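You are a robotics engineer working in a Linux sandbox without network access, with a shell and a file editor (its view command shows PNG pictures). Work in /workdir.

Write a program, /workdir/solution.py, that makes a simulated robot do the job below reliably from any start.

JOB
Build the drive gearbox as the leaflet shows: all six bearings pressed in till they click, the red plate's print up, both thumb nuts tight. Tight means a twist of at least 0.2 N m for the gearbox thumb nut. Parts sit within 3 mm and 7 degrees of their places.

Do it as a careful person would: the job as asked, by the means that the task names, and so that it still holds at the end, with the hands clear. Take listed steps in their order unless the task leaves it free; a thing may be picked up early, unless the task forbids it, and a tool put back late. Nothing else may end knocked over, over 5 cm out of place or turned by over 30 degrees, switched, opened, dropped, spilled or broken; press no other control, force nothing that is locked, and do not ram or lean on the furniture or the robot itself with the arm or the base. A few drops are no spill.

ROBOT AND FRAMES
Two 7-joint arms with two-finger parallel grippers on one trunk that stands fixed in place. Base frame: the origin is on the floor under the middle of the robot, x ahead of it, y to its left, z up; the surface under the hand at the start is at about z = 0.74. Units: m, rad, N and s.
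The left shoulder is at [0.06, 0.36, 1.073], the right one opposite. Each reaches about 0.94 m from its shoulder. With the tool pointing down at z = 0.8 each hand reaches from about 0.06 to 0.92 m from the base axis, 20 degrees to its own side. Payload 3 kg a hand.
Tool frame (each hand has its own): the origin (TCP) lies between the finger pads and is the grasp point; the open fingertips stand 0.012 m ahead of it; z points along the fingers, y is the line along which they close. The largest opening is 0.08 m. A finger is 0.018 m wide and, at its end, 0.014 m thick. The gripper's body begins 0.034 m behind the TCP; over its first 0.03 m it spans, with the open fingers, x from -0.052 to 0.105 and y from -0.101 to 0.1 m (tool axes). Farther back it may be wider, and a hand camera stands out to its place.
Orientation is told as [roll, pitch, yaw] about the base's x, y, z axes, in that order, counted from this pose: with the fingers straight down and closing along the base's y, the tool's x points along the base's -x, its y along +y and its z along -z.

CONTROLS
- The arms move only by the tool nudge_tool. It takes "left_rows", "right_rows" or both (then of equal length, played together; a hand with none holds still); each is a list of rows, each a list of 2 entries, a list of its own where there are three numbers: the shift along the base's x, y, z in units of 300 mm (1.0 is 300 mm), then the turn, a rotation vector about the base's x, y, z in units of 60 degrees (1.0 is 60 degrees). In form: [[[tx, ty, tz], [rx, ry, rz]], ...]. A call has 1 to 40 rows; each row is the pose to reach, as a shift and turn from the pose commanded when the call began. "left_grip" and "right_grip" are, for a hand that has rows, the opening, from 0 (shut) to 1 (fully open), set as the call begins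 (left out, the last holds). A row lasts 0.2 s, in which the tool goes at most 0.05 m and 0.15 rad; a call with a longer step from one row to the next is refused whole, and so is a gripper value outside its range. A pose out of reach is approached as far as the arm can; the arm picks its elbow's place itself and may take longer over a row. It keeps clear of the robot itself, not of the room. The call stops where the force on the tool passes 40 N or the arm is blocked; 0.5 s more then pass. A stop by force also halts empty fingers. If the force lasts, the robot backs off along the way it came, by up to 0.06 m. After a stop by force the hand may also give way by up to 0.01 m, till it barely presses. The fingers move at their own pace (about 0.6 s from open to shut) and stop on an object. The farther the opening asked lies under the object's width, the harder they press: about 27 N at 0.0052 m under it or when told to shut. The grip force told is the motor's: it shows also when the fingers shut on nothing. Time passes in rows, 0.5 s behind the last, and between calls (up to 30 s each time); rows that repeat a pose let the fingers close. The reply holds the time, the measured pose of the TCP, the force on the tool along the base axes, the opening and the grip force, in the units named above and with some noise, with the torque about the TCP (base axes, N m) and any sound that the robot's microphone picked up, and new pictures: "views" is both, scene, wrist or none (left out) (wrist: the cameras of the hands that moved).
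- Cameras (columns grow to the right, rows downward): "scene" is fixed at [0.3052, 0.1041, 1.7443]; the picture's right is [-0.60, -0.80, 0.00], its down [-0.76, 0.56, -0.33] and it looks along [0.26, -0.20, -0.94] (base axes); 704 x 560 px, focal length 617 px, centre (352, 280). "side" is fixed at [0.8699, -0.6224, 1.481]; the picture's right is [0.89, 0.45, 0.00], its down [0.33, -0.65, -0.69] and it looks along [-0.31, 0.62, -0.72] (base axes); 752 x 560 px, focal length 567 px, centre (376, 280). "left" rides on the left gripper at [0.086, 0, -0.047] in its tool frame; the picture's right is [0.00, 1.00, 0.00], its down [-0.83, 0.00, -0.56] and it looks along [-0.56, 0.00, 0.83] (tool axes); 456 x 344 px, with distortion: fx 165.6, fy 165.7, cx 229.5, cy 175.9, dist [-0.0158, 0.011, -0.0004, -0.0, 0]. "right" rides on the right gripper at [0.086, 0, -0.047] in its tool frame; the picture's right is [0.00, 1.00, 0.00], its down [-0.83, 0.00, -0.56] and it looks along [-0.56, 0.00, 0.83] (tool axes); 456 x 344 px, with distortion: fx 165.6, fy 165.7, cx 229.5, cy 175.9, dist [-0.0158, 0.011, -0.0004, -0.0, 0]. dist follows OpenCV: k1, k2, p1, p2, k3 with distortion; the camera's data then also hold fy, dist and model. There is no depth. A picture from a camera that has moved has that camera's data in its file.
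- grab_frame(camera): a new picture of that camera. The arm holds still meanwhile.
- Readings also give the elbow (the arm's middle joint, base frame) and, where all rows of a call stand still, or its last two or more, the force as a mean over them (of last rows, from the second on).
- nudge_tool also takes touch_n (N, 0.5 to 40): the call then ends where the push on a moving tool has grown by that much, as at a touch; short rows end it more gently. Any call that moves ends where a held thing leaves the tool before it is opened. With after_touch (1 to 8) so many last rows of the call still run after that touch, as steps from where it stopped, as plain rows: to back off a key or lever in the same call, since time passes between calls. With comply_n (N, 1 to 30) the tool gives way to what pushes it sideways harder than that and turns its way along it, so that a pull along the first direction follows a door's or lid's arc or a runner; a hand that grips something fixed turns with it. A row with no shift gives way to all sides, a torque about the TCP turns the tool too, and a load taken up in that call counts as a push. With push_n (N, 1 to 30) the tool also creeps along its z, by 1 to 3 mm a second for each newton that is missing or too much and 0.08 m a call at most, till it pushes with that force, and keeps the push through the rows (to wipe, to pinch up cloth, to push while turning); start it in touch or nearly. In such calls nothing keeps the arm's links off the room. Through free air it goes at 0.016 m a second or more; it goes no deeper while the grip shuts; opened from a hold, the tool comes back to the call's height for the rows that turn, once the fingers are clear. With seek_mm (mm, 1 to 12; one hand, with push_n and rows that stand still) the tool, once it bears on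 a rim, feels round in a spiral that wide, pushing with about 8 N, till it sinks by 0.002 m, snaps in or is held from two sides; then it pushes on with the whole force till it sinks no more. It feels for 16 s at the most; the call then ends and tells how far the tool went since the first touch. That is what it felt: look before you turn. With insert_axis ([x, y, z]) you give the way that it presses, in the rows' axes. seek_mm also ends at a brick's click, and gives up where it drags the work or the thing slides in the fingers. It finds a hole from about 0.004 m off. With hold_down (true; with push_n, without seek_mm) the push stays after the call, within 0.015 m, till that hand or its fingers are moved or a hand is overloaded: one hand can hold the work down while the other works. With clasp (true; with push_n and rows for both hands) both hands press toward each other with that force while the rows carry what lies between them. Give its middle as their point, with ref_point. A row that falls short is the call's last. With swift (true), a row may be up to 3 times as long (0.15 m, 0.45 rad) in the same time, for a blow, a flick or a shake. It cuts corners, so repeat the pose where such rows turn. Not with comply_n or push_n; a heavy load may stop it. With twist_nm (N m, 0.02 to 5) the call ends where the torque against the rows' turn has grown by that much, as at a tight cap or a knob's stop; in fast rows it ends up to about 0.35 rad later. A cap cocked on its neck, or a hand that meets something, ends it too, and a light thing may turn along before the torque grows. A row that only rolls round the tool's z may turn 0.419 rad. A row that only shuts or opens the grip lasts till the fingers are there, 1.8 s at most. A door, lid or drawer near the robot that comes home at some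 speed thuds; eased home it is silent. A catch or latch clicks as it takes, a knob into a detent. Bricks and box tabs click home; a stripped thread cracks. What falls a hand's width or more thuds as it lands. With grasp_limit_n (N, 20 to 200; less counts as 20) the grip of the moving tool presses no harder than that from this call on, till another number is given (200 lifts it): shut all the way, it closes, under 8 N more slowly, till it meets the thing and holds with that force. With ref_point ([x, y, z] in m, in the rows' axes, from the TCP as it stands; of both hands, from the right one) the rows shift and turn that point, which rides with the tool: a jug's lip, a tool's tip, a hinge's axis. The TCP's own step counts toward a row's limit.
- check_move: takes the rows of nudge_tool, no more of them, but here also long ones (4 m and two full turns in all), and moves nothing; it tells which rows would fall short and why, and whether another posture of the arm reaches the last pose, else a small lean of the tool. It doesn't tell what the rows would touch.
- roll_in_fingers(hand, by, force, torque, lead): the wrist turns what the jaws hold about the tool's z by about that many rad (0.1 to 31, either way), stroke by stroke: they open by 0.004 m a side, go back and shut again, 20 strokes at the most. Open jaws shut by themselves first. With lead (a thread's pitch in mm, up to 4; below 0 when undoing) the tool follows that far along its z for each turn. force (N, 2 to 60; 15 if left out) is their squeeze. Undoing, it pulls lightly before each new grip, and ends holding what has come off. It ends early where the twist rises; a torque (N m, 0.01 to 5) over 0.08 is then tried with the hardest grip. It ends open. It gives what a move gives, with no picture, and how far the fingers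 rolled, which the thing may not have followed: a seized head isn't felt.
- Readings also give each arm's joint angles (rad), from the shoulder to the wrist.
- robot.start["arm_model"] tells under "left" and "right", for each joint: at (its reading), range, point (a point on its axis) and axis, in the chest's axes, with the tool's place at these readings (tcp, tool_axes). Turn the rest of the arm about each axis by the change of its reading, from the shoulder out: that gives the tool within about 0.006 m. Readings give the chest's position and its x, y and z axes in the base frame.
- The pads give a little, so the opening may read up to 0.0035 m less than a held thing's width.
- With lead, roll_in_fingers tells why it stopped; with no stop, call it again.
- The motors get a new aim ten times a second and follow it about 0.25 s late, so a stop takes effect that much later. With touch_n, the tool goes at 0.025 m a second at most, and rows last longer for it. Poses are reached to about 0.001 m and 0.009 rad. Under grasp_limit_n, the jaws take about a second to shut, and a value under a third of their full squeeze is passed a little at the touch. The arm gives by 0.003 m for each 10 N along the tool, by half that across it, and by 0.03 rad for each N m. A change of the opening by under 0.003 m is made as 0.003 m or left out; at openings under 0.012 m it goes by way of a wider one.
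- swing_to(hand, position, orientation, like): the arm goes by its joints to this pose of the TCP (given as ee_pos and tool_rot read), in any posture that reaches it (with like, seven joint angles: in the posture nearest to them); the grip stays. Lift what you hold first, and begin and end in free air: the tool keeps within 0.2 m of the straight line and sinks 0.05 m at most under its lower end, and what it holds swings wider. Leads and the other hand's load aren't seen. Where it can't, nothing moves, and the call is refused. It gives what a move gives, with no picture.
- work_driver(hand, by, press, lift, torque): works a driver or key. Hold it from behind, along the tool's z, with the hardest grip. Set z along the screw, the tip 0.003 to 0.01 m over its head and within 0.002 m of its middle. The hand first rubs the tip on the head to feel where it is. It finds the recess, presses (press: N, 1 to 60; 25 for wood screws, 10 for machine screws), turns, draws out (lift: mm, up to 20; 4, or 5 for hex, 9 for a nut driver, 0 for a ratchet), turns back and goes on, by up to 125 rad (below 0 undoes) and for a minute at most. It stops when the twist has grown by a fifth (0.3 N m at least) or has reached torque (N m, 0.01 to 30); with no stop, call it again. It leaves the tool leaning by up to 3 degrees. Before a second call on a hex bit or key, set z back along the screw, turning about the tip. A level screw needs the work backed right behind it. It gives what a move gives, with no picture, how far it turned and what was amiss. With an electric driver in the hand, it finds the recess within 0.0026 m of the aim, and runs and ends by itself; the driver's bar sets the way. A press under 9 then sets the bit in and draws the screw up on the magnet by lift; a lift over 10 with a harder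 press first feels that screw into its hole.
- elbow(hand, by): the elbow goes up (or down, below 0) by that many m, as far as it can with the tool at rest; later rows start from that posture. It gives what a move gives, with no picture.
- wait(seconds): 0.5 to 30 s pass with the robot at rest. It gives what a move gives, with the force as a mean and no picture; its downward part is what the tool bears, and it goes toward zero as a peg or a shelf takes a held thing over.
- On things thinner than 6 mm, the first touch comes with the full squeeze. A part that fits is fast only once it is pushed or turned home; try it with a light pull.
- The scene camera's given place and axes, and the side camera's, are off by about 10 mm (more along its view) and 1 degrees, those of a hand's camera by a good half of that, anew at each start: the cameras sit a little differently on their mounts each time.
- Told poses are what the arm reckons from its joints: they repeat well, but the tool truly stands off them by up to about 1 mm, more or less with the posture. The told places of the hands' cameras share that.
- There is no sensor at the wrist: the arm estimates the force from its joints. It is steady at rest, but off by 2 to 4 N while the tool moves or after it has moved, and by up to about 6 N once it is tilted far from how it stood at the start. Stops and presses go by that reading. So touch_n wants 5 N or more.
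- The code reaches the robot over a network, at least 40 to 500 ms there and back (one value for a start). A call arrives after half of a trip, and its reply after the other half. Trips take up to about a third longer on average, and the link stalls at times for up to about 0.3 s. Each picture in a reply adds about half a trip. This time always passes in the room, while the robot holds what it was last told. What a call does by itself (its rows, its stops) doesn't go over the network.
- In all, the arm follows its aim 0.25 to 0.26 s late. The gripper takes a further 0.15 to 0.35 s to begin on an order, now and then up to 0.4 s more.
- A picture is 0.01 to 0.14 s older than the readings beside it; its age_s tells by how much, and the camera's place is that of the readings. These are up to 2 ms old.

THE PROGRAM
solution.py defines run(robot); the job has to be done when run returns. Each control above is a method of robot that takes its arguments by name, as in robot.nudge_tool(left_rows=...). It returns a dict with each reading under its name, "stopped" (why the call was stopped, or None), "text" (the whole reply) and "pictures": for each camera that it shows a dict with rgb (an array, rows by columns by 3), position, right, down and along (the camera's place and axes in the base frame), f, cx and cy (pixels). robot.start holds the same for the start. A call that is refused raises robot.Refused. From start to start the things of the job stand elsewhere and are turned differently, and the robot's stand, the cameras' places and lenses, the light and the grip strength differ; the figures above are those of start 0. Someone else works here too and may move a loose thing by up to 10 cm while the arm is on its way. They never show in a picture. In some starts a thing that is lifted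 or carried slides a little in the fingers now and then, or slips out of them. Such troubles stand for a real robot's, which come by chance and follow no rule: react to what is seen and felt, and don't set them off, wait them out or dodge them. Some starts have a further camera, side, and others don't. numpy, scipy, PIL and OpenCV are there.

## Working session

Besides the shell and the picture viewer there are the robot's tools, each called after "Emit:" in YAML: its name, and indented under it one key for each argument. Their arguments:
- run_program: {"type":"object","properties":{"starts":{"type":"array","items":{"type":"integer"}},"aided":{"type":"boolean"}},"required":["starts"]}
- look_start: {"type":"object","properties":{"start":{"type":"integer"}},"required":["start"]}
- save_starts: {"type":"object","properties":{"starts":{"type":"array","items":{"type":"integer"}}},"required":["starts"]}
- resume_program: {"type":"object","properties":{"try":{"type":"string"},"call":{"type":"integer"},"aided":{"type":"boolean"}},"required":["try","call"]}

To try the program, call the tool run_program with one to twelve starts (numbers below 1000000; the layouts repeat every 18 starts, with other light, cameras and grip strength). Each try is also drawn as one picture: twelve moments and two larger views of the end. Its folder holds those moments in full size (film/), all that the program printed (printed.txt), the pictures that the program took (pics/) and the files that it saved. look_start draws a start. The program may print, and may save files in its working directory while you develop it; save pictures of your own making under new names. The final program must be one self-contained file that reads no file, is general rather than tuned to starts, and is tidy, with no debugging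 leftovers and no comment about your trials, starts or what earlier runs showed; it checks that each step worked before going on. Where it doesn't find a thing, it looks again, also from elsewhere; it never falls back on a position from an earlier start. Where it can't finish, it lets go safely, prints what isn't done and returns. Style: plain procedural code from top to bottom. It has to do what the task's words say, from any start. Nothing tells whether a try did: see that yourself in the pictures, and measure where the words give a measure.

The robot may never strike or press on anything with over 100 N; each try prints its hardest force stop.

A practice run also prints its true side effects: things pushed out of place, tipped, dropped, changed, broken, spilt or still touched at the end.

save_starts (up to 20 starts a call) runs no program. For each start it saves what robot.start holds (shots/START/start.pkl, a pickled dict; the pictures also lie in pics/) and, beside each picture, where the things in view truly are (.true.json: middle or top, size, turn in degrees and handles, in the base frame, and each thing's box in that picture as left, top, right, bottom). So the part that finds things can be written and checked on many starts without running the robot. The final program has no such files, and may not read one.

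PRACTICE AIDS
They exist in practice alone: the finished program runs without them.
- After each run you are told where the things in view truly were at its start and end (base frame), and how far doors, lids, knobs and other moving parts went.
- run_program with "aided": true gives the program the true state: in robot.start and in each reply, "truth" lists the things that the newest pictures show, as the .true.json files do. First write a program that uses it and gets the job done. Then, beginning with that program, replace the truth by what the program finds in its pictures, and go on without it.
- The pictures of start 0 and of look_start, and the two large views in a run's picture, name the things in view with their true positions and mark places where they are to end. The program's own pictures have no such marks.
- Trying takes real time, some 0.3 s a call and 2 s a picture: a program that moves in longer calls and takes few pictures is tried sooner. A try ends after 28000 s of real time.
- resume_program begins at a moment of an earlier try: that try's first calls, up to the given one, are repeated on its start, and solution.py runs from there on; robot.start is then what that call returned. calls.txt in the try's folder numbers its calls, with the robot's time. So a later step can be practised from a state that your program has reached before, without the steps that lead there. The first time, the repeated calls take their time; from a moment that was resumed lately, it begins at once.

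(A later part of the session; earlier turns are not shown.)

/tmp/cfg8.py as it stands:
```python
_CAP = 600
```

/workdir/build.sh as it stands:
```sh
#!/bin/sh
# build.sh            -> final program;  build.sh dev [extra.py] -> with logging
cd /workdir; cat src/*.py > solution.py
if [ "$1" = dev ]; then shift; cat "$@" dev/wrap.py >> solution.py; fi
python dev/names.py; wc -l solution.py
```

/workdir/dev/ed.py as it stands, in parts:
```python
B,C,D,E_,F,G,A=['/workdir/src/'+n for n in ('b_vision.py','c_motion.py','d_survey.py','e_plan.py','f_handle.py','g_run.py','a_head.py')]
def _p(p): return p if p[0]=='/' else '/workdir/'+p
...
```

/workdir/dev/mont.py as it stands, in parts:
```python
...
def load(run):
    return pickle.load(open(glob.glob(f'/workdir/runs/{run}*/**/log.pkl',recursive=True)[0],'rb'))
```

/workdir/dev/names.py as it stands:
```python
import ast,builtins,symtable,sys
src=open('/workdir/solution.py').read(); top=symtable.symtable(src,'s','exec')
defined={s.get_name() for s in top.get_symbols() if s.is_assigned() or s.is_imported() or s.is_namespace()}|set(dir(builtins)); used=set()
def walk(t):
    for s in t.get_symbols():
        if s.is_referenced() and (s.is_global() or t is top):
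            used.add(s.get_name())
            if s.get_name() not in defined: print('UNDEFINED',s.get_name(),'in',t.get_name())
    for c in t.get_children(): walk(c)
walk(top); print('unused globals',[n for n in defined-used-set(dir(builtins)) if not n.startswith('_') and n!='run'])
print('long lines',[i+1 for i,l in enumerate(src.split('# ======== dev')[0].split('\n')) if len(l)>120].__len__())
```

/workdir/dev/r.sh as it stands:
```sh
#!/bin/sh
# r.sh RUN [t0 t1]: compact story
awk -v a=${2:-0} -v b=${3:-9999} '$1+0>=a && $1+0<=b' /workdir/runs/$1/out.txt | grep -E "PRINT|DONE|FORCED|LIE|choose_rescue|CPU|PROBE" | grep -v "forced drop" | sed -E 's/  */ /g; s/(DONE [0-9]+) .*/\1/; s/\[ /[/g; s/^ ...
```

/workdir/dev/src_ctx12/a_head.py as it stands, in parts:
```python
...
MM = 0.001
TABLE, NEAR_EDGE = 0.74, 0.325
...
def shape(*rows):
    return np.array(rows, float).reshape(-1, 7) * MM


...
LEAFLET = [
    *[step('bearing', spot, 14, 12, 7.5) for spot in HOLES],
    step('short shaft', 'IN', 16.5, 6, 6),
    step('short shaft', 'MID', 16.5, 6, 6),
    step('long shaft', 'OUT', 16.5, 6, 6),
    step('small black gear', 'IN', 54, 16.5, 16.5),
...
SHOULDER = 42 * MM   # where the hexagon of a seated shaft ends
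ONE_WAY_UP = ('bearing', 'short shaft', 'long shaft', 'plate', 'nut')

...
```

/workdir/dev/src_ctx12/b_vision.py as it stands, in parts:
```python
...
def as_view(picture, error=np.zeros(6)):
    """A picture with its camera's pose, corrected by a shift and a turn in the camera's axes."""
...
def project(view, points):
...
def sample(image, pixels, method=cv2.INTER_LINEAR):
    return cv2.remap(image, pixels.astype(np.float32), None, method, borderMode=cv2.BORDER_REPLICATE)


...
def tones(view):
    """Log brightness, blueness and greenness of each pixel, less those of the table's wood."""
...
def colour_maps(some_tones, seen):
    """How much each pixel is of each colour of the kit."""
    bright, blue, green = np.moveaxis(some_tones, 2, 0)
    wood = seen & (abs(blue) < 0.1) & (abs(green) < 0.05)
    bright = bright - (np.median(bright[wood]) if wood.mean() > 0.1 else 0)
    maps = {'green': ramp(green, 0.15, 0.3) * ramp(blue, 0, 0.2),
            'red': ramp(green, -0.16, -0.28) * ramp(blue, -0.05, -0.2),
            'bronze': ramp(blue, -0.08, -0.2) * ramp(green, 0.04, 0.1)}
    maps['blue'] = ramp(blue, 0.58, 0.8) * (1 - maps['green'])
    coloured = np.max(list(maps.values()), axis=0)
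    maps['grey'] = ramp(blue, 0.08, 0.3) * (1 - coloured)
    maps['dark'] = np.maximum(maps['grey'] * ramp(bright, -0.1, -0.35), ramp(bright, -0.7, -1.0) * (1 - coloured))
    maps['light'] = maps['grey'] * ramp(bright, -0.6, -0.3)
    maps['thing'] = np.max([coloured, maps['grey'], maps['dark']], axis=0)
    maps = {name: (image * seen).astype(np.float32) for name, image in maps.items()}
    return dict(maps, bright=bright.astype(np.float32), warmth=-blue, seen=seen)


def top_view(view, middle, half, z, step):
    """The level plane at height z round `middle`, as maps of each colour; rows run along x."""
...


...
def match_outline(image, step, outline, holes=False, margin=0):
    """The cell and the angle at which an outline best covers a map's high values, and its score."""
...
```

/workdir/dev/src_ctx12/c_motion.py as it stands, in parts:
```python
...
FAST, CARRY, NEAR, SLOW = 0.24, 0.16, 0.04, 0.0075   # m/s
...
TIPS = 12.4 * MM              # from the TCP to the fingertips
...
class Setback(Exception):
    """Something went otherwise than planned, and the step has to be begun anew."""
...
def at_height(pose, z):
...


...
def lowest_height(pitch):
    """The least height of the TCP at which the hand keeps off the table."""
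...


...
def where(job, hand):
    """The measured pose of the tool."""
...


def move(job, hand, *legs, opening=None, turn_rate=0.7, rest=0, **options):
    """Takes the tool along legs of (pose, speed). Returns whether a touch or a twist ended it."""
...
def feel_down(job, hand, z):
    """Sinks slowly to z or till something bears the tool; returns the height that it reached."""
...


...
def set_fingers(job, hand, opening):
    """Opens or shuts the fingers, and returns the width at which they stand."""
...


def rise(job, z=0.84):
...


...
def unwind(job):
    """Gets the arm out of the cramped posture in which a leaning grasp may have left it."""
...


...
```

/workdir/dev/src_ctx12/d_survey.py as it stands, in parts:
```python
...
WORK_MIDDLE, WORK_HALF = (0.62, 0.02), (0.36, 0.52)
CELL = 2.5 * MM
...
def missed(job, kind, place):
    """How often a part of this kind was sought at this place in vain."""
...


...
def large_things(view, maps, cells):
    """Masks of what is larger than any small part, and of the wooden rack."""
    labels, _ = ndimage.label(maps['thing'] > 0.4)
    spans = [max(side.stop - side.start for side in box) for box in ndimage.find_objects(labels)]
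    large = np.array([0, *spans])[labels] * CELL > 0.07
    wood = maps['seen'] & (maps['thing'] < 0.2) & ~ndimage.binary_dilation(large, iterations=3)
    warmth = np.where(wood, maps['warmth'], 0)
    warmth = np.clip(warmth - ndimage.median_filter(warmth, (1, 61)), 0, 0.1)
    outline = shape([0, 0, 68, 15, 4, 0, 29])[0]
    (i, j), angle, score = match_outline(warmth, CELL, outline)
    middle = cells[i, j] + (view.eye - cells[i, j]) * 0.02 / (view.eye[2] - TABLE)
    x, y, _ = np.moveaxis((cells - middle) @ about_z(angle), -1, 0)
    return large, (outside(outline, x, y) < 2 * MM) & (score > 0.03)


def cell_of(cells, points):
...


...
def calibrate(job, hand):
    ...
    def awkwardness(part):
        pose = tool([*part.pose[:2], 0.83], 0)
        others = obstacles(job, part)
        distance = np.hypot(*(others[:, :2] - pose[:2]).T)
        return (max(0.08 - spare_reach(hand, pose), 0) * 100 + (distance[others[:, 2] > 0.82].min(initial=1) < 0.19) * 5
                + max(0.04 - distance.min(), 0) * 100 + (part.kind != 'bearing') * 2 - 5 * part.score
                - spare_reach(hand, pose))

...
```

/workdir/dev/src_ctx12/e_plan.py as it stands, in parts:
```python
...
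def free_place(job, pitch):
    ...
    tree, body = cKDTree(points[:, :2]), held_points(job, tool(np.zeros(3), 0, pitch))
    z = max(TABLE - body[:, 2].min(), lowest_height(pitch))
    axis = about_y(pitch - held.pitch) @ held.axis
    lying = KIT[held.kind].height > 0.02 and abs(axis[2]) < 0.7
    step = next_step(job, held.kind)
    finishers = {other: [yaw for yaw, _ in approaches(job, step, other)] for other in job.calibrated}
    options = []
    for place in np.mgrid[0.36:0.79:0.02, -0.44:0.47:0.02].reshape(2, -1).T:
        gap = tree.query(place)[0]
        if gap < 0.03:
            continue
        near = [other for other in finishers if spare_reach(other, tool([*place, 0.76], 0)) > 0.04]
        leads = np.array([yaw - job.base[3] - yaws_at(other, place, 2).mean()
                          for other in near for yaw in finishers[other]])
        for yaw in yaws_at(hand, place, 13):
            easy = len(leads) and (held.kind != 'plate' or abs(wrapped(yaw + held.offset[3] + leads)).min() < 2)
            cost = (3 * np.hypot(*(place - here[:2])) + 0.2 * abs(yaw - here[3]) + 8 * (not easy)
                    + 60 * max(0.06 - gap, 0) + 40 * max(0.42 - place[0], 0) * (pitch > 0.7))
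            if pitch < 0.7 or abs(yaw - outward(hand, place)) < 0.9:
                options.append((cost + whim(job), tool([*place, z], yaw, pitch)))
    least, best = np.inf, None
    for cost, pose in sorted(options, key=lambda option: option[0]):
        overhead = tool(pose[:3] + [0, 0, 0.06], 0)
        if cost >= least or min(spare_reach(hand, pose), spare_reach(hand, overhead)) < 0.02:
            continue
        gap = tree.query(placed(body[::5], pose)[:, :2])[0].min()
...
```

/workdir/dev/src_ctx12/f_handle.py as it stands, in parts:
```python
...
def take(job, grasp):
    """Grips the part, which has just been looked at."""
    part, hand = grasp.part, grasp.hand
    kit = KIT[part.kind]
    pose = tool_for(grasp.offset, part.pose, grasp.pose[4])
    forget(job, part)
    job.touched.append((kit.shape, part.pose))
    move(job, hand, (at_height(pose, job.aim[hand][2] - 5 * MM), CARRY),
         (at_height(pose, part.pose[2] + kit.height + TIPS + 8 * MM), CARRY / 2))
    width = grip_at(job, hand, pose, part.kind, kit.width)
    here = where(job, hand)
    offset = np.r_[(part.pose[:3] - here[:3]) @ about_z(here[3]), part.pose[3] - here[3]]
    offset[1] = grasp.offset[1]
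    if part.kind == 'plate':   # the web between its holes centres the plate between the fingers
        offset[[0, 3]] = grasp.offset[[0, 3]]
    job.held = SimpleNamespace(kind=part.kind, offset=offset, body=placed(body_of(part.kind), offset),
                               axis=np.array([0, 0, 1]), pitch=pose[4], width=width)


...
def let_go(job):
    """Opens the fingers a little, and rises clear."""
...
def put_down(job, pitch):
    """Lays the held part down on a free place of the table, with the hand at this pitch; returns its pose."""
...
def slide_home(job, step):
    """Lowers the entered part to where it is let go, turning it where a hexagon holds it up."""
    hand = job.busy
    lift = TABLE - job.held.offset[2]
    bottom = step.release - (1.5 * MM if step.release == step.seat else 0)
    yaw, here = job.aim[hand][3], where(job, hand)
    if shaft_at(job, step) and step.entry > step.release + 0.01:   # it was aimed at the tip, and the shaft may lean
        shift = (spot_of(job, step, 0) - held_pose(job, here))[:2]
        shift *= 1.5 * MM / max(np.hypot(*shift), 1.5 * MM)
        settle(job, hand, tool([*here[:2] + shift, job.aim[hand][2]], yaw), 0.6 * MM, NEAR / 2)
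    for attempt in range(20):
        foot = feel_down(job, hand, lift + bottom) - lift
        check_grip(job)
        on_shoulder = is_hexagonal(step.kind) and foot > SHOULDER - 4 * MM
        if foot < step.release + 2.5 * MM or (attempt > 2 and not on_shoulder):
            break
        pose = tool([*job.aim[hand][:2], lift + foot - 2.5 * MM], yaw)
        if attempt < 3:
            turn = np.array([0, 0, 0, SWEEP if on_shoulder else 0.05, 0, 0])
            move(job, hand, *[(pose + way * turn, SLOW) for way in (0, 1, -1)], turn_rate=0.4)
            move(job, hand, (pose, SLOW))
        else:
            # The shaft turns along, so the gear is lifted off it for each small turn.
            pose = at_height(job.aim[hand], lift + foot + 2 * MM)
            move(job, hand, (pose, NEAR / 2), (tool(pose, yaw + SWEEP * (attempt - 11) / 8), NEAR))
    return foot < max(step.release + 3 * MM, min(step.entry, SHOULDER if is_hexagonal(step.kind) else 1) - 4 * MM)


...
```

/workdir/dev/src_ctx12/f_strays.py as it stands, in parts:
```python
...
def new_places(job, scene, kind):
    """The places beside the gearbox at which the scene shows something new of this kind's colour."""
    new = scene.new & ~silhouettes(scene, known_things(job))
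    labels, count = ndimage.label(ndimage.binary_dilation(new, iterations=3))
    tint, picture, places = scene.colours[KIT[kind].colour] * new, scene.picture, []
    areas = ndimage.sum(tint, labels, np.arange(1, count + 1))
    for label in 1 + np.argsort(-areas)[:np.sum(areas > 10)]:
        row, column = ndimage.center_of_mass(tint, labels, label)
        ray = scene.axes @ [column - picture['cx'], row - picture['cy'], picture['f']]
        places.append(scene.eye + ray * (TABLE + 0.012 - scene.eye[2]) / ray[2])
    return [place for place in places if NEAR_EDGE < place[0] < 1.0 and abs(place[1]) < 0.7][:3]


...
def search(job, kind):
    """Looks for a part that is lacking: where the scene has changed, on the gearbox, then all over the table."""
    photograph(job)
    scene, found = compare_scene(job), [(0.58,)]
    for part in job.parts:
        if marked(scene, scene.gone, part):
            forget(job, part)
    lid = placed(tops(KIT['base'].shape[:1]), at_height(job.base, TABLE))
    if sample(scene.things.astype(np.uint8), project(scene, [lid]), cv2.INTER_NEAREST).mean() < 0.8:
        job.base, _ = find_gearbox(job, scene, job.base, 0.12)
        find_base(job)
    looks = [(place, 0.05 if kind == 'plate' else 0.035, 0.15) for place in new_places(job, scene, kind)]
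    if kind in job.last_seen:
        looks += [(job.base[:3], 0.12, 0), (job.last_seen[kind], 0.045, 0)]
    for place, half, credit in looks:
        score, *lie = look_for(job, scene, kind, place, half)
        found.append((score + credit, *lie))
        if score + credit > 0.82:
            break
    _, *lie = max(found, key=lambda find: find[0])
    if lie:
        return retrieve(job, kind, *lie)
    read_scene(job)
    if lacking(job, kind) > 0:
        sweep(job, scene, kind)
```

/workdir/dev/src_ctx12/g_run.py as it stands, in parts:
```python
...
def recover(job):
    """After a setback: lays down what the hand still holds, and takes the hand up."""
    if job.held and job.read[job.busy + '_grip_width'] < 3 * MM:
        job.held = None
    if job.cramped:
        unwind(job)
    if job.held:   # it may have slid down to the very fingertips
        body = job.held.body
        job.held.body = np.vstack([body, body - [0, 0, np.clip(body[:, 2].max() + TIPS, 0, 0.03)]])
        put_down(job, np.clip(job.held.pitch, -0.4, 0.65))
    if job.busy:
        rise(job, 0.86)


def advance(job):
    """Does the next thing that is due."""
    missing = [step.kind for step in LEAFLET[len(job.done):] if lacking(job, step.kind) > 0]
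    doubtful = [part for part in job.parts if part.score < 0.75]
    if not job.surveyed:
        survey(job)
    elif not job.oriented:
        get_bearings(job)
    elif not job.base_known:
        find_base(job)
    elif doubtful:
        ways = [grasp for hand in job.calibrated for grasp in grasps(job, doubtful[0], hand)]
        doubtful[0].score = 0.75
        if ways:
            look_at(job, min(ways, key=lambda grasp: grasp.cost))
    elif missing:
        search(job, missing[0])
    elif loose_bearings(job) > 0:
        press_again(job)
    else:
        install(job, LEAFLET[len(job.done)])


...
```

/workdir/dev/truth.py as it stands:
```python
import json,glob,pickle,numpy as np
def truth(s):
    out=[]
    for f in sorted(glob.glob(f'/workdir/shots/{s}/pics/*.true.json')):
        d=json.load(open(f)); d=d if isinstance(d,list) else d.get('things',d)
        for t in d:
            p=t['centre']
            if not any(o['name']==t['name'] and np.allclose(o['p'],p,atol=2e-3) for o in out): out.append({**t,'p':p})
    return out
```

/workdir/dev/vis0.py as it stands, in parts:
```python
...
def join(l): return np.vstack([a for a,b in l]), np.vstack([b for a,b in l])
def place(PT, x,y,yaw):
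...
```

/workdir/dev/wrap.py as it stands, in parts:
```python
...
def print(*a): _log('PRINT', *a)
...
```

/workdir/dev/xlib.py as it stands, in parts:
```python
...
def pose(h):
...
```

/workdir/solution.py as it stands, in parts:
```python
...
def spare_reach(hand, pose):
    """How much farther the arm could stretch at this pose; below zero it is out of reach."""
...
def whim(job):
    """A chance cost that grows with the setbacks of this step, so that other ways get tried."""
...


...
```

```bash
cd /workdir; cat > dev/t51.py <<'E'
import sys,glob,pickle,numpy as np,cv2
exec(''.join(open(f).read() for f in sorted(glob.glob('/workdir/src/*.py'))))
R=pickle.load(open('dev/racks.pkl','rb')); res={}; ims=[]
outline = shape([0, 0, 68, 15, 4, 0, 29])[0]
for d,p,err,c,yaw in R:
    view=as_view(p,err)
    maps = top_view(view, np.add(WORK_MIDDLE, (0.05, 0)), np.add(WORK_HALF, (0.12, 0.1)), TABLE, CELL)
    cells = np.stack(np.broadcast_arrays(maps['x'][:, None], maps['y'], TABLE), -1)
    large,_=None,None
    labels, _ = ndimage.label(maps['thing'] > 0.4)
    spans = [max(side.stop - side.start for side in box) for box in ndimage.find_objects(labels)]
    large = np.array([0, *spans])[labels] * CELL > 0.07
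    wood = maps['seen'] & (maps['thing'] < 0.2) & ~ndimage.binary_dilation(large, iterations=3)
    px=project(view,cells); T=sample(tones(view),px)
    def rel(a): a=np.where(wood,a,0); return a-ndimage.median_filter(a,(1,61))
    w,dk,rd=rel(maps['warmth']),rel(-maps['bright']),rel(-T[...,2])
    near=np.hypot(*(cells[...,:2]-c[:2]).transpose(2,0,1))<0.12
    F={'old':np.clip(w,0,.1),'w+r':np.clip(w+3*rd,0,.2)/2,'r':np.clip(rd,0,.04)*2.5,'w+r+d':np.clip(w+3*rd+.3*dk,0,.25)/2.5}
    for k,f in F.items():
        f=(f*wood).astype(np.float32)
        i,j=cell_of(cells,c); sub=f[max(i-50,0):i+50,max(j-50,0):j+50]
        res.setdefault(k,[]).append((match_outline(sub,CELL,outline)[2],match_outline((f*~near).astype(np.float32),CELL,outline)[2]))
    if '252' in d: cv2.imwrite('v/d.png',np.hstack([np.uint8(np.clip(f*wood*2500,0,255)) for f in list(F.values())[:3]]))
for k,v in res.items():
    v=np.array(v); print(k,'true min/med',v[:,0].min().round(3),np.median(v[:,0]).round(3),'false max',v[:,1].max().round(3),'ratios',np.sort(v[:,0]/v[:,1])[:5].round(2))
E
time python dev/t51.py
```

```text
old true min/med 0.042 0.08 false max 0.06 ratios [0.8  1.8  1.81 1.85 1.92]
w+r true min/med 0.065 0.076 false max 0.046 ratios [1.68 1.71 1.73 1.79 1.9 ]
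r true min/med 0.03 0.048 false max 0.039 ratios [0.99 1.17 1.21 1.33 1.35]
w+r+d true min/med 0.051 0.065 false max 0.057 ratios [0.97 1.39 1.41 1.46 1.48]
real	5m27.567s
user	5m27.215s
sys	0m0.309s
```

```bash
cd /workdir; cat dev/ed.py | head -12; cat > /tmp/e.py <<'E'
exec(open('/workdir/dev/ed.py').read())
def sub(p,a,b):
    s=open('src/'+p).read(); assert s.count(a)==1,(p,a,s.count(a)); open('src/'+p,'w').write(s.replace(a,b))
sub('a_head.py',"('bearing', 'short shaft', 'long shaft', 'plate', 'nut')","('bearing', 'long shaft', 'plate', 'nut')")
sub('b_vision.py',"warmth=-blue, seen","warmth=-blue - 3 * green, seen")
sub('d_survey.py',"(1, 61)), 0, 0.1)","(1, 61)), 0, 0.2) * wood")
sub('d_survey.py',"& (score > 0.03)","& (score > 0.08)")
sub('f_handle.py',"axis=np.array([0, 0, 1]), pitch=pose[4], width=width)","axis=np.array([0, 0, 1]), pitch=pose[4], width=width, setbacks=0)")
sub('f_strays.py',"""pitch=pose[4], width=width)
""","""pitch=pose[4], width=width, setbacks=0)
    if move(job, hand, (at_height(job.aim[hand], job.aim[hand][2] + 8 * MM), NEAR), touch_n=20):
        job.held = None
        job.misses += 6 * [SimpleNamespace(kind=kind, pose=middle)]
        raise Setback(f'what looks like the {kind} is fast, and is left alone')
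""")
sub('f_strays.py',"""    return [place for place in places if NEAR_EDGE < place[0] < 1.0 and abs(place[1]) < 0.7][:3]
""","""    places = [place for place in places if NEAR_EDGE < place[0] < 1.0
              and abs(place[1]) < (0.6 if place[0] > 0.48 else 0.5)]   # farther out, the parked hands show
    return sorted(places, key=lambda place: np.linalg.norm(place - job.last_seen.get(kind, place)) > 0.2)[:3]
""")
sub('f_strays.py',"""        found.append((score + credit, *lie))
        if score + credit > 0.82:
""","""        found.append((score + credit - 0.1 * missed(job, kind, lie[0]), *lie))
        if found[-1][0] > 0.82:
""")
sub('e_plan.py',"""        gap = tree.query(place)[0]
        if gap < 0.03:
            continue
""","""        gap = tree.query(place)[0]
        if gap < 0.03:
            continue
        uneven = held.kind == 'plate' and job.setbacks and np.hypot(*(place - job.last_seen['plate'][:2])) < 0.1
""")
sub('e_plan.py',"+ 8 * (not easy)\n","+ 8 * (not easy) + 3 * uneven\n")
s=open('src/g_run.py').read()
a=s.index("    if job.held and job.read[job.busy"); b=s.index("def advance")
s=s[:a]+'''    hand = job.busy
    if not hand:
        return
    width = job.read[hand + '_grip_width']
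    if width < 3 * MM:
        job.held = None
    elif not job.held and job.read[hand + '_gripper_force'] > 10:
        set_fingers(job, hand, width + 9 * MM)
    if job.cramped:
        unwind(job)
    held = job.held
    if held:
        held.setbacks += 1
        if held.setbacks == 1:   # it may have slid down to the very fingertips
            held.body = np.vstack([held.body, held.body - [0, 0, np.clip(held.body[:, 2].max() + TIPS, 0, 0.03)]])
        if held.setbacks < 3:
            put_down(job, np.clip(held.pitch, -0.4, 0.65))
        else:   # it is set down where it is
            job.last_seen[held.kind] = job.aim[hand][:3]
            feel_down(job, hand, lowest_height(job.aim[hand][4]))
            let_go(job)
    rise(job, 0.86)


'''+s[b:]
open('src/g_run.py','w').write(s)
E
python /tmp/e.py; echo "_CAP = 620" > /tmp/cfg8.py; ./build.sh dev /tmp/cfg8.py; grep -n "last_seen" src/*.py
```

```text
B,C,D,E_,F,G,A=['/workdir/src/'+n for n in ('b_vision.py','c_motion.py','d_survey.py','e_plan.py','f_handle.py','g_run.py','a_head.py')]
def _p(p): return p if p[0]=='/' else '/workdir/'+p
def sub(p,a,b):
    p=_p(p); s=open(p).read()
    if s.count(a)!=1: print('!! SUB FAILED',p,s.count(a),a[:80]); return
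    open(p,'w').write(s.replace(a,b))
def repl(p,a,b,new):
    """replace from the start of text a up to (not including) text b; b=None: to the end"""
    p=_p(p); s=open(p).read()
    if s.count(a)!=1 or (b and b not in s[s.index(a)+1:]): print('!! REPL FAILED',p,s.count(a),a[:80]); return
    i=s.index(a); j=s.index(b,i+1) if b else len(s); open(p,'w').write(s[:i]+new+s[j:])
unused globals []
long lines 0
2089 solution.py
src/e_plan.py:180:        uneven = held.kind == 'plate' and job.setbacks and np.hypot(*(place - job.last_seen['plate'][:2])) < 0.1
src/f_handle.py:14:        job.last_seen[part.kind] = part.pose[:3]
src/f_handle.py:321:    job.last_seen.pop(step.kind, None)
src/f_strays.py:45:    return sorted(places, key=lambda place: np.linalg.norm(place - job.last_seen.get(kind, place)) > 0.2)[:3]
src/f_strays.py:65:    job.last_seen[kind] = middle
src/f_strays.py:111:    distances = np.linalg.norm(places - job.last_seen.get(kind, job.base[:3]), axis=1)
src/f_strays.py:133:    if kind in job.last_seen:
src/f_strays.py:134:        looks += [(job.base[:3], 0.12, 0), (job.last_seen[kind], 0.045, 0)]
src/g_run.py:25:            job.last_seen[held.kind] = job.aim[hand][:3]
src/g_run.py:64:        touched=[], last_seen={}, misses=[],
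```

```bash
cd /workdir; (timeout 400 python dev/t50.py > /tmp/t50.out 2>&1 &) ; echo started
```

```text
started
```

Emit:
run_program:
  starts: [249,255,259]

```text
start 249: the program ran to its end; ended at 623 s after 349 calls; force stops 0; side effects: gb spacer is still touched; picture: runs/037_start249/film.png
truly, at the start (base frame, m): gearbox base middle [0.64, -0.035, 0.771], turned -90.0 degrees; front plate middle [0.799, 0.054, 0.757], turned -76.0 degrees; short gear shaft middle [0.397, 0.111, 0.764], turned -115.0 degrees; short gear shaft middle [0.517, -0.085, 0.764], turned -156.0 degrees; long gear shaft middle [0.69, 0.212, 0.78], turned -96.0 degrees; small black gear middle [0.841, -0.328, 0.746], turned -91.0 degrees; large black gear middle [0.547, -0.178, 0.746], turned -2.0 degrees; small bronze gear middle [0.698, -0.288, 0.746], turned -126.0 degrees; large bronze gear middle [0.44, -0.185, 0.746], turned -108.0 degrees; white spacer middle [0.82, -0.246, 0.747], turned -49.0 degrees; white spacer middle [0.567, -0.104, 0.747], turned -136.0 degrees; blue standoff middle [0.574, -0.025, 0.755], turned -4.0 degrees; blue standoff middle [0.594, 0.102, 0.755], turned 36.0 degrees; gearbox bearing middle [0.744, 0.296, 0.745], turned 0.0 degrees; gearbox bearing middle [0.567, 0.302, 0.745], turned -38.0 degrees; gearbox bearing middle [0.751, -0.089, 0.745], turned 149.0 degrees
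truly, at the end (base frame, m): gearbox base middle [0.64, -0.035, 0.771], turned -90.0 degrees; front plate middle [0.799, 0.054, 0.757], turned -76.0 degrees; short gear shaft middle [0.64, -0.032, 0.77], turned -9.0 degrees; short gear shaft middle [0.641, 0.008, 0.77], turned 43.0 degrees; long gear shaft middle [0.64, -0.073, 0.779], turned -89.0 degrees; small black gear middle [0.64, 0.008, 0.763], turned -76.0 degrees; large black gear middle [0.64, -0.032, 0.763], turned -9.0 degrees; small bronze gear middle [0.698, -0.288, 0.746], turned -126.0 degrees; large bronze gear middle [0.44, -0.185, 0.746], turned -108.0 degrees; white spacer middle [0.641, 0.008, 0.789], turned 85.0 degrees; white spacer middle [0.64, -0.073, 0.763], turned 151.0 degrees; blue standoff middle [0.574, -0.025, 0.755], turned -4.0 degrees; blue standoff middle [0.594, 0.102, 0.755], turned 36.0 degrees; gearbox bearing middle [0.64, 0.008, 0.752], turned 100.0 degrees; gearbox bearing middle [0.64, -0.033, 0.752], turned -92.0 degrees; gearbox bearing middle [0.751, -0.089, 0.745], turned 149.0 degrees
      ^^^^^^^^^^^^^^^^^^^^^^^^^^^^^^
RuntimeError: time cap

start 255: the program ran to its end; ended at 621 s after 333 calls; force stops 0; side effects: gb gear is still touched; picture: runs/037_start255/film.png
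truly, at the start (base frame, m): gearbox base middle [0.59, -0.085, 0.771], turned -90.0 degrees; front plate middle [0.755, -0.04, 0.757], turned -94.0 degrees; short gear shaft middle [0.59, 0.122, 0.764], turned -134.0 degrees; short gear shaft middle [0.672, -0.05, 0.764], turned 160.0 degrees; long gear shaft middle [0.73, 0.162, 0.78], turned -66.0 degrees; small black gear middle [0.721, -0.295, 0.746], turned -5.0 degrees; large black gear middle [0.531, -0.295, 0.746], turned -68.0 degrees; small bronze gear middle [0.621, -0.245, 0.746], turned 12.0 degrees; large bronze gear middle [0.649, -0.324, 0.746], turned 134.0 degrees; white spacer middle [0.673, -0.241, 0.747], turned -142.0 degrees; white spacer middle [0.686, -0.113, 0.747], turned 61.0 degrees; blue standoff middle [0.418, -0.078, 0.755], turned 73.0 degrees; blue standoff middle [0.515, 0.193, 0.755], turned 18.0 degrees; gearbox bearing middle [0.461, 0.066, 0.745], turned -145.0 degrees; gearbox bearing middle [0.462, -0.13, 0.745], turned -44.0 degrees; gearbox bearing middle [0.446, 0.149, 0.745], turned 152.0 degrees
truly, at the end (base frame, m): gearbox base middle [0.59, -0.085, 0.771], turned -90.0 degrees; front plate middle [0.755, -0.04, 0.757], turned -94.0 degrees; short gear shaft middle [0.59, -0.083, 0.77], turned -50.0 degrees; short gear shaft middle [0.59, -0.042, 0.77], turned -9.0 degrees; long gear shaft middle [0.59, -0.123, 0.779], turned -37.0 degrees; small black gear middle [0.59, -0.042, 0.763], turned 51.0 degrees; large black gear middle [0.59, -0.083, 0.763], turned -54.0 degrees; small bronze gear middle [0.59, -0.083, 0.786], turned 13.0 degrees; large bronze gear middle [0.649, -0.324, 0.746], turned 134.0 degrees; white spacer middle [0.59, -0.123, 0.763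], turned -154.0 degrees; white spacer middle [0.59, -0.042, 0.776], turned -8.0 degrees; blue standoff middle [0.418, -0.078, 0.755], turned 73.0 degrees; blue standoff middle [0.515, 0.193, 0.755], turned 18.0 degrees; gearbox bearing middle [0.461, 0.066, 0.745], turned -145.0 degrees; gearbox bearing middle [0.59, -0.042, 0.752], turned -85.0 degrees; gearbox bearing middle [0.59, -0.083, 0.752], turned 91.0 degrees
      ^^^^^^^^^^^^^^^^^^^^^^^^^^^^^^
RuntimeError: time cap

start 259: the program ran to its end; ended at 621 s after 378 calls; force stops 0; side effects: gb gear is still touched; picture: runs/037_start259/film.png
truly, at the start (base frame, m): gearbox base middle [0.546, 0.052, 0.771], turned -11.0 degrees; front plate middle [0.776, 0.005, 0.757], turned -84.0 degrees; short gear shaft middle [0.778, 0.149, 0.764], turned 37.0 degrees; short gear shaft middle [0.682, 0.156, 0.764], turned -159.0 degrees; long gear shaft middle [0.665, 0.237, 0.78], turned -92.0 degrees; small black gear middle [0.674, -0.249, 0.746], turned 102.0 degrees; large black gear middle [0.603, -0.13, 0.746], turned -143.0 degrees; small bronze gear middle [0.529, 0.181, 0.746], turned -2.0 degrees; large bronze gear middle [0.566, -0.241, 0.746], turned -151.0 degrees; white spacer middle [0.804, -0.192, 0.747], turned -83.0 degrees; white spacer middle [0.503, -0.068, 0.747], turned 152.0 degrees; blue standoff middle [0.407, 0.132, 0.755], turned 8.0 degrees; blue standoff middle [0.821, 0.313, 0.755], turned -101.0 degrees; gearbox bearing middle [0.671, 0.35, 0.745], turned -94.0 degrees; gearbox bearing middle [0.67, -0.041, 0.745], turned -89.0 degrees; gearbox bearing middle [0.711, 0.296, 0.745], turned 80.0 degrees
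truly, at the end (base frame, m): gearbox base middle [0.545, 0.051, 0.771], turned -11.0 degrees; front plate middle [0.776, 0.005, 0.757], turned -84.0 degrees; short gear shaft middle [0.503, 0.06, 0.77], turned -167.0 degrees; short gear shaft middle [0.543, 0.051, 0.77], turned 172.0 degrees; long gear shaft middle [0.583, 0.044, 0.779], turned 165.0 degrees; small black gear middle [0.503, 0.06, 0.763], turned -107.0 degrees; large black gear middle [0.543, 0.051, 0.763], turned 170.0 degrees; small bronze gear middle [0.543, 0.051, 0.775], turned -5.0 degrees; large bronze gear middle [0.584, 0.042, 0.822], turned 16.0 degrees; white spacer middle [0.503, 0.06, 0.776], turned 73.0 degrees; white spacer middle [0.583, 0.044, 0.763], turned -15.0 degrees; blue standoff middle [0.407, 0.132, 0.755], turned 8.0 degrees; blue standoff middle [0.821, 0.313, 0.755], turned -101.0 degrees; gearbox bearing middle [0.671, 0.35, 0.745], turned -94.0 degrees; gearbox bearing middle [0.503, 0.06, 0.752], turned 7.0 degrees; gearbox bearing middle [0.711, 0.296, 0.745], turned 80.0 degrees
      ^^^^^^^^^^^^^^^^^^^^^^^^^^^^^^
RuntimeError: time cap
```

```bash
cd /workdir; cat /tmp/t50.out | tr '|' '\n' | awk '{print $1,$2,$3,$4,$5}' | tr '\n' ';' | cut -c1-1500; echo; for s in 249 255 259; do echo == $s; dev/r.sh 037_start$s | grep -v DONE; done; for s in 229 250 258 256; do echo == $s;  dev/r.sh 036_start$s | grep -v DONE | head -30; done
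```

```text
028_start220 [ 1. -44.] ;028_start221 [ -1. -49.] ;028_start222 [ -1. -43.] ;028_start223 [ 0. -50.] ;028_start224 [ 3. -46.] ;028_start225 [ 2. -47.] ;030_start226 [ 1. -43.] ;030_start227 [ 0. -43.] ;030_start228 [ 3. -50.] ;030_start229 [ 2. -42.] ;030_start230 [ 4. -48.] ;030_start231 [ 0. -44.] ;030_start232 [ 2. -43.] ;030_start234 [ 2. -43.] ;030_start235 [ -1. -46.] ;030_start236 [ -0. -46.] ;030_start237 [ 1. -42.] ;032_start229 [ 2. -42.] ;032_start238 [ 2. -51.] ;032_start239 [ 4. -45.] ;032_start240 [ 1. -45.] ;032_start241 [ -0. -44.] ;032_start242 [ -1. -41.] ;032_start243 [ 1. -48.] ;032_start244 [ 4. -45.] ;032_start245 [ -0. -43.] ;032_start246 [ 0. -46.] ;032_start247 [ 0. -41.] ;032_start289 [ 3. -50.] ;036_start229 [ 2. -42.] ;036_start248 [ -0. -43.] ;036_start249 [ 0. -44.] ;036_start250 [ 0. -43.] ;036_start251 [ -1. -43.] ;036_start252 [ 2. -48.] ;036_start254 [ 2. -45.] ;036_start255 [ -1. -50.] ;036_start256 [ 0. -41.] ;036_start257 [ -0. -48.] ;036_start258 [ 1. -47.] ;036_start259 [ -0. -44.] ;    ;

== 249
136 PRINT Step 1: stopped in row 6 (left hand): the held thing left the tool
159 LIE bearing [553. 282.7 744.5] tilt 1 score 0.89 []
558 PRINT Step 10: stopped in row 13 (right hand): the held thing left the tool
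583 LIE spacer [675.6 -177.3 746.8] tilt 1 score 1.26 []
622 CPU 50
== 255
460 PRINT Step 9: stopped in row 5 (right hand): the held thing left the tool
485 LIE spacer [675. -243.3 747. ] tilt 0 score 1.30 []
620 CPU 56
== 259
138 PRINT Step 2: the bearing is not between the fingers.
160 LIE bearing [549.5 -115. 744.5] tilt 1 score 1.00 []
324 PRINT Step 6: the long shaft slipped in the fingers.
359 LIE long shaft [656.1 142.1 774.1] tilt 0 score 0.69 []
620 CPU 50
== 229
257 PRINT Step 3: stopped in row 13 (left hand): the held thing left the tool
287 LIE bearing [639.5 1.9 744.5] tilt 1 score 1.00 []
377 PRINT Step 5: no hand can take the short shaft.
1012.6 PRINT Step 15: stopped in row 14 (left hand): the held thing left the tool
1042.2 LIE plate [585.6 -59.4 747.4] tilt 2 score 1.09 []
1064.9 LIE plate [585.6 -59.3 747.3] tilt 3 score 1.08 []
1064.9 = rescue -> right[571.8 -44.5 757. 752.8 0. 0. ] final 0.02 c0.7
1124.8 LIE plate [581.2 -119.5 741.8] tilt 0 score 1.16 []
1147.3 LIE plate [581.4 -119.8 742.2] tilt 0 score 1.14 []
1319.3 PRINT Step 18: stopped in row 19 (left hand): the held thing left the tool
1347.9 LIE bearing [490.4 159.7 744.5] tilt 0 score 0.98 []
1420.8 PRINT Step 19: stopped in row 22 (left hand): the held thing left the tool
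1450.5 LIE nut [424. 76.9 746.8] tilt 3 score 1.22 []
1993.2 CPU 100
== 250
245 PRINT Step 4: stopped in row 9 (left hand): the held thing left the tool
268 LIE short shaft [413.7 199.7 763.9] tilt 179 score 0.76 []
268 = rescue -> left[413.7 199.8 761.9 -2886.1 -523.6 0. ] final 1.04 c4.7
325 LIE short shaft [425.1 198.3 745.1] tilt 90 score 0.81 []
325 = rescue -> right[426.6 193.6 756.7 1886.2 -523.6 0. ] final 1.05 c3.1
390 LIE short shaft [422.2 88.4 763.8] tilt 179 score 0.81 []
390 = rescue -> left[422.3 88.4 769.3 -3204.8 -523.6 0. ] final 1.04 c4.9
449 LIE short shaft [435. 255.3 746. ] tilt 90 score 0.76 []
449 = rescue -> left[439.8 254. 756.7 -3399.6 -523.6 0. ] final 1.05 c1.6
503 LIE short shaft [416.7 247.4 763.7] tilt 179 score 0.79 []
503 = rescue -> left[416.6 247.5 761.7 -3469.8 -523.6 0. ] final 1.06 c4.7
564 LIE short shaft [442.5 253.6 746.2] tilt 90 score 0.76 []
564 = rescue -> left[447.4 252.4 756.7 -3387. -523.6 0. ] final 1.05 c1.7
619 LIE short shaft [417.3 208.4 764.5] tilt 1 score 0.75 []
1228.2 PRINT Step 18: stopped in row 5 (left hand): the held thing left the tool
1251.4 LIE bearing [763.8 207.2 743.8] tilt 1 score 1.02 []
1695.5 CPU 96
== 258
1362.5 PRINT Step 20: the nut at OUT stud does not get tight.
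1388.7 LIE nut [416.7 -85.4 796.5] tilt 8 score 1.07 []
1406.4 LIE nut [417.1 -84.8 796.1] tilt 5 score 1.00 []
1524.1 CPU 71
== 256
407 PRINT Step 8: stopped in row 7 (left hand): the held thing left the tool
434 LIE large black gear [458.3 -121. 749.4] tilt 170 score 0.60 []
451 LIE large black gear [450.9 -116.7 746.3] tilt 1 score 1.04 []
610 PRINT Step 11: stopped in row 9 (right hand): the held thing left the tool
635 LIE small bronze gear [544.7 -154.1 746.6] tilt 5 score 1.12 []
840 PRINT Step 15: stopped in row 7 (left hand): the held thing left the tool
868 LIE plate [668.8 49.1 743. ] tilt 0 score 1.32 []
887 LIE plate [668.9 49.2 743.1] tilt 0 score 1.32 []
1502.4 CPU 76
```

```bash
cd /workdir; cat > dev/x10.py <<'E'

# experiment: short leaflet, a short shaft is dropped; then setbacks while gripping and holding
LEAFLET[:] = [LEAFLET[k] for k in (0, 3)]
_take = take; _N = []
def take(job, grasp):
    _take(job, grasp)
    if grasp.part.kind == 'bearing' and 'b' not in _N:
        _N.append('b'); job.held = None; raise Setback('FORCED stop while gripping')
    if grasp.part.kind == 'bearing' and 'c' not in _N:
        _N.append('c'); job.held.setbacks = 2; rise(job, 0.77); raise Setback('FORCED third setback')
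    if grasp.part.kind == 'short shaft' and 's' not in _N:
        _N.append('s'); hand = job.busy
        rise(job, 0.81)
        move(job, hand, (job.aim[hand] + [0, 0, 0, 0, 0.5, 0], NEAR))
        set_fingers(job, hand, 0.03); set_fingers(job, hand, 0)
        move(job, hand, (job.aim[hand] - [0, 0, -0.03, 0, 0.5, 0], NEAR))
        raise Setback('FORCED drop')
E
./build.sh dev /tmp/cfg8.py dev/x10.py
```

```text
unused globals []
long lines 0
2106 solution.py
```

Emit:
run_program:
  starts: [249]

```text
start 249: the program ran to its end; ended at 620 s after 226 calls; force stops 0; side effects: none; picture: runs/038_start249/film.png
truly, at the start (base frame, m): gearbox base middle [0.64, -0.035, 0.771], turned -90.0 degrees; front plate middle [0.799, 0.054, 0.757], turned -76.0 degrees; short gear shaft middle [0.397, 0.111, 0.764], turned -115.0 degrees; short gear shaft middle [0.517, -0.085, 0.764], turned -156.0 degrees; long gear shaft middle [0.69, 0.212, 0.78], turned -96.0 degrees; small black gear middle [0.841, -0.328, 0.746], turned -91.0 degrees; large black gear middle [0.547, -0.178, 0.746], turned -2.0 degrees; small bronze gear middle [0.698, -0.288, 0.746], turned -126.0 degrees; large bronze gear middle [0.44, -0.185, 0.746], turned -108.0 degrees; white spacer middle [0.82, -0.246, 0.747], turned -49.0 degrees; white spacer middle [0.567, -0.104, 0.747], turned -136.0 degrees; blue standoff middle [0.574, -0.025, 0.755], turned -4.0 degrees; blue standoff middle [0.594, 0.102, 0.755], turned 36.0 degrees; gearbox bearing middle [0.744, 0.296, 0.745], turned 0.0 degrees; gearbox bearing middle [0.567, 0.302, 0.745], turned -38.0 degrees; gearbox bearing middle [0.751, -0.089, 0.745], turned 149.0 degrees
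truly, at the end (base frame, m): gearbox base middle [0.64, -0.035, 0.771], turned -90.0 degrees; front plate middle [0.799, 0.054, 0.757], turned -76.0 degrees; short gear shaft middle [0.397, 0.111, 0.764], turned -115.0 degrees; short gear shaft middle [0.517, -0.085, 0.764], turned -156.0 degrees; long gear shaft middle [0.69, 0.212, 0.78], turned -96.0 degrees; small black gear middle [0.841, -0.328, 0.746], turned -91.0 degrees; large black gear middle [0.547, -0.178, 0.746], turned -2.0 degrees; small bronze gear middle [0.698, -0.288, 0.746], turned -126.0 degrees; large bronze gear middle [0.44, -0.185, 0.746], turned -108.0 degrees; white spacer middle [0.82, -0.246, 0.747], turned -49.0 degrees; white spacer middle [0.567, -0.104, 0.747], turned -136.0 degrees; blue standoff middle [0.574, -0.025, 0.755], turned -4.0 degrees; blue standoff middle [0.594, 0.102, 0.755], turned 36.0 degrees; gearbox bearing middle [0.744, 0.296, 0.745], turned 0.0 degrees; gearbox bearing middle [0.567, 0.302, 0.745], turned -38.0 degrees; gearbox bearing middle [0.751, -0.089, 0.745], turned 149.0 degrees
      ^^^^^^^^^^^^^^^^^^^^^^^^^^^^^^
RuntimeError: time cap
```

```bash
cd /workdir; dev/r.sh 038_start249; grep -E "> |PRINT|CPU" runs/038_start249/out.txt | cut -c1-120 | head -50
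```

```text
21 PRINT Step 1: the arm fell short.
45 PRINT Step 1: the arm fell short.
70 PRINT Step 1: the arm fell short.
95 PRINT Step 1: the arm fell short.
120 PRINT Step 1: the arm fell short.
146 PRINT Step 1: the arm fell short.
171 PRINT Step 1: the arm fell short.
196 PRINT Step 1: the arm fell short.
221 PRINT Step 1: the arm fell short.
247 PRINT Step 1: the arm fell short.
272 PRINT Step 1: the arm fell short.
297 PRINT Step 1: the arm fell short.
322 PRINT Step 1: the arm fell short.
345 PRINT Step 1: the arm fell short.
369 PRINT Step 1: the arm fell short.
393 PRINT Step 1: the arm fell short.
417 PRINT Step 1: the arm fell short.
441 PRINT Step 1: the arm fell short.
467 PRINT Step 1: the arm fell short.
491 PRINT Step 1: the arm fell short.
516 PRINT Step 1: the arm fell short.
540 PRINT Step 1: the arm fell short.
566 PRINT Step 1: the arm fell short.
591 PRINT Step 1: the arm fell short.
615 PRINT Step 1: the arm fell short.
620 CPU 222
   0.0  > swing left [ 300.  530. 1000.    0.    0.    0.]
   2.8  > swing right [ 300. -530. 1000.    0.    0.    0.]
   5.0  > survey
   5.0    > read_scene
   5.0      = align (0.6475 -0.0298 0.74 1.571) (0.007 0.007 0 0.06) -> ([ 647.7  -30.9  740.  1568.6] 0.2405)
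   5.0      = align (0.6475 -0.0252 0.74 -1.571) (0.007 0.007 0 0.06) -> ([  647.8   -25.7   740.  -1568.5] 0.3008)
   5.0      = find_slab base (0.55 -0.04 0.74) 0.33 () -> ([  647.8   -25.7   740.  -1568.5] 0.9559)
   5.0  > get_bearings
  14.6    = align (0.6428 -0.03802 0.74 1.571) (0.007 0.007 0 0.06) -> ([ 644.3  -36.1  740.  1553.7] 0.1359)
  14.6    = align (0.6428 -0.03342 0.74 -1.571) (0.007 0.007 0 0.06) -> ([  644.8   -36.5   740.  -1569.3] 0.1279)
  14.6    = find_slab base (0.6478 -0.02572 0.74) 0.1 () -> ([ 644.3  -36.1  740.  1553.7] 0.9413)
  14.6    > read_scene
  14.6      = align (0.6425 -0.0348 0.74 1.571) (0.007 0.007 0 0.06) -> ([ 644.1  -36.7  740.  1559.6] 0.24)
  14.6      = align (0.6425 -0.0302 0.74 -1.571) (0.007 0.007 0 0.06) -> ([  644.4   -31.3   740.  -1578.7] 0.3008)
  14.6      = find_slab base (0.55 -0.04 0.74) 0.33 () -> ([  644.4   -31.3   740.  -1578.7] 0.9548)
  14.6    > calibrate left
  21.5  PRINT Step 1: the arm fell short.
  21.5  > recover
  21.5    > swing left [ 699.3  -54.9  966.7 -606.1    0.     0. ]
  24.5  > survey
  25.9    > swing left [ 300.  530. 1000.    0.    0.    0.]
  29.2    > read_scene
  29.2      = align (0.6425 -0.0348 0.74 1.571) (0.007 0.007 0 0.06) -> ([ 644.3  -36.8  740.  1558.5] 0.2387)
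  29.2      = align (0.6425 -0.0302 0.74 -1.571) (0.007 0.007 0 0.06) -> ([  644.4   -31.3   740.  -1578.7] 0.297)
  29.2      = find_slab base (0.55 -0.04 0.74) 0.33 () -> ([  644.4   -31.3   740.  -1578.7] 0.955)
  29.2  > get_bearings
  38.9    = align (0.6419 -0.03865 0.74 1.571) (0.007 0.007 0 0.06) -> ([ 644.   -37.1  740.  1555. ] 0.1408)
  38.9    = align (0.6419 -0.03405 0.74 -1.571) (0.007 0.007 0 0.06) -> ([  644.6   -37.1   740.  -1567.9] 0.1254)
  38.9    = find_slab base (0.6444 -0.03135 0.74) 0.1 () -> ([ 644.   -37.1  740.  1555. ] 0.9405)
  38.9    > read_scene
  38.9      = align (0.6425 -0.0373 0.74 1.571) (0.007 0.007 0 0.06) -> ([ 643.9  -37.8  740.  1559.6] 0.2396)
  38.9      = align (0.6425 -0.0327 0.74 -1.571) (0.007 0.007 0 0.06) -> ([  644.1   -32.7   740.  -1576.4] 0.2962)
  38.9      = find_slab base (0.55 -0.04 0.74) 0.33 () -> ([  644.1   -32.7   740.  -1576.4] 0.9583)
  38.9    > calibrate left
  45.9  PRINT Step 1: the arm fell short.
  45.9  > recover
  45.9    > swing left [ 696.2  -55.3  967.2 -611.3    0.     0. ]
  48.9  > survey
  50.2    > swing left [ 300.  530. 1000.    0.    0.    0.]
  53.7    > read_scene
  53.7      = align (0.6425 -0.0373 0.74 1.571) (0.007 0.007 0 0.06) -> ([ 643.9  -37.8  740.  1559.6] 0.2439)
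  53.7      = align (0.6425 -0.0327 0.74 -1.571) (0.007 0.007 0 0.06) -> ([  644.1   -32.5   740.  -1576.4] 0.3039)
  53.7      = find_slab base (0.55 -0.04 0.74) 0.33 () -> ([  644.1   -32.5   740.  -1576.4] 0.9592)
  53.7  > get_bearings
  63.2    = align (0.6441 -0.03979 0.74 1.571) (0.007 0.007 0 0.06) -> ([ 644.3  -36.8  740.  1554.9] 0.1379)
  63.2    = align (0.6441 -0.03519 0.74 -1.571) (0.007 0.007 0 0.06) -> ([  644.5   -36.8   740.  -1574.5] 0.1192)
  63.2    = find_slab base (0.6441 -0.03249 0.74) 0.1 () -> ([ 644.3  -36.8  740.  1554.9] 0.9344)
  63.2    > read_scene
  63.2      = align (0.6425 -0.0373 0.74 1.571) (0.007 0.007 0 0.06) -> ([ 644.1  -37.5  740.  1558.5] 0.244)
  63.2      = align (0.6425 -0.0327 0.74 -1.571) (0.007 0.007 0 0.06) -> ([  644.3   -32.4   740.  -1578.7] 0.3033)
```

```bash
cd /workdir; python - <<'E'
def sub(p,a,b):
    s=open('src/'+p).read(); assert s.count(a)==1,(p,a,s.count(a)); open('src/'+p,'w').write(s.replace(a,b))
sub('f_strays.py',"job.aim[hand][2] + 8 * MM), NEAR), touch_n=20)","job.aim[hand][2] + 14 * MM), NEAR), touch_n=30)")
sub('d_survey.py',"                - spare_reach(hand, pose))","                - spare_reach(hand, pose) + 2 * whim(job))")
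E
./build.sh; awk 'length>120' solution.py | wc -l; tail -3 solution.py; grep -c "_log\|pickle\|open(" solution.py; cp solution.py dev/final_v1.py; head -5 runs/037_start249/calls.txt | cut -c1-200
```

```text
unused globals []
long lines 0
2011 solution.py
0
            print(f'While clearing the hands: {setback}.')
    for step in LEAFLET[len(job.done):]:
        print(f'Not done: {step.kind} at {step.spot}.')
0
1 2.8 s swing_to
2 5.0 s swing_to
3 5.3 s grab_frame
4 19.1 s nudge_tool
5 20.0 s nudge_tool
```

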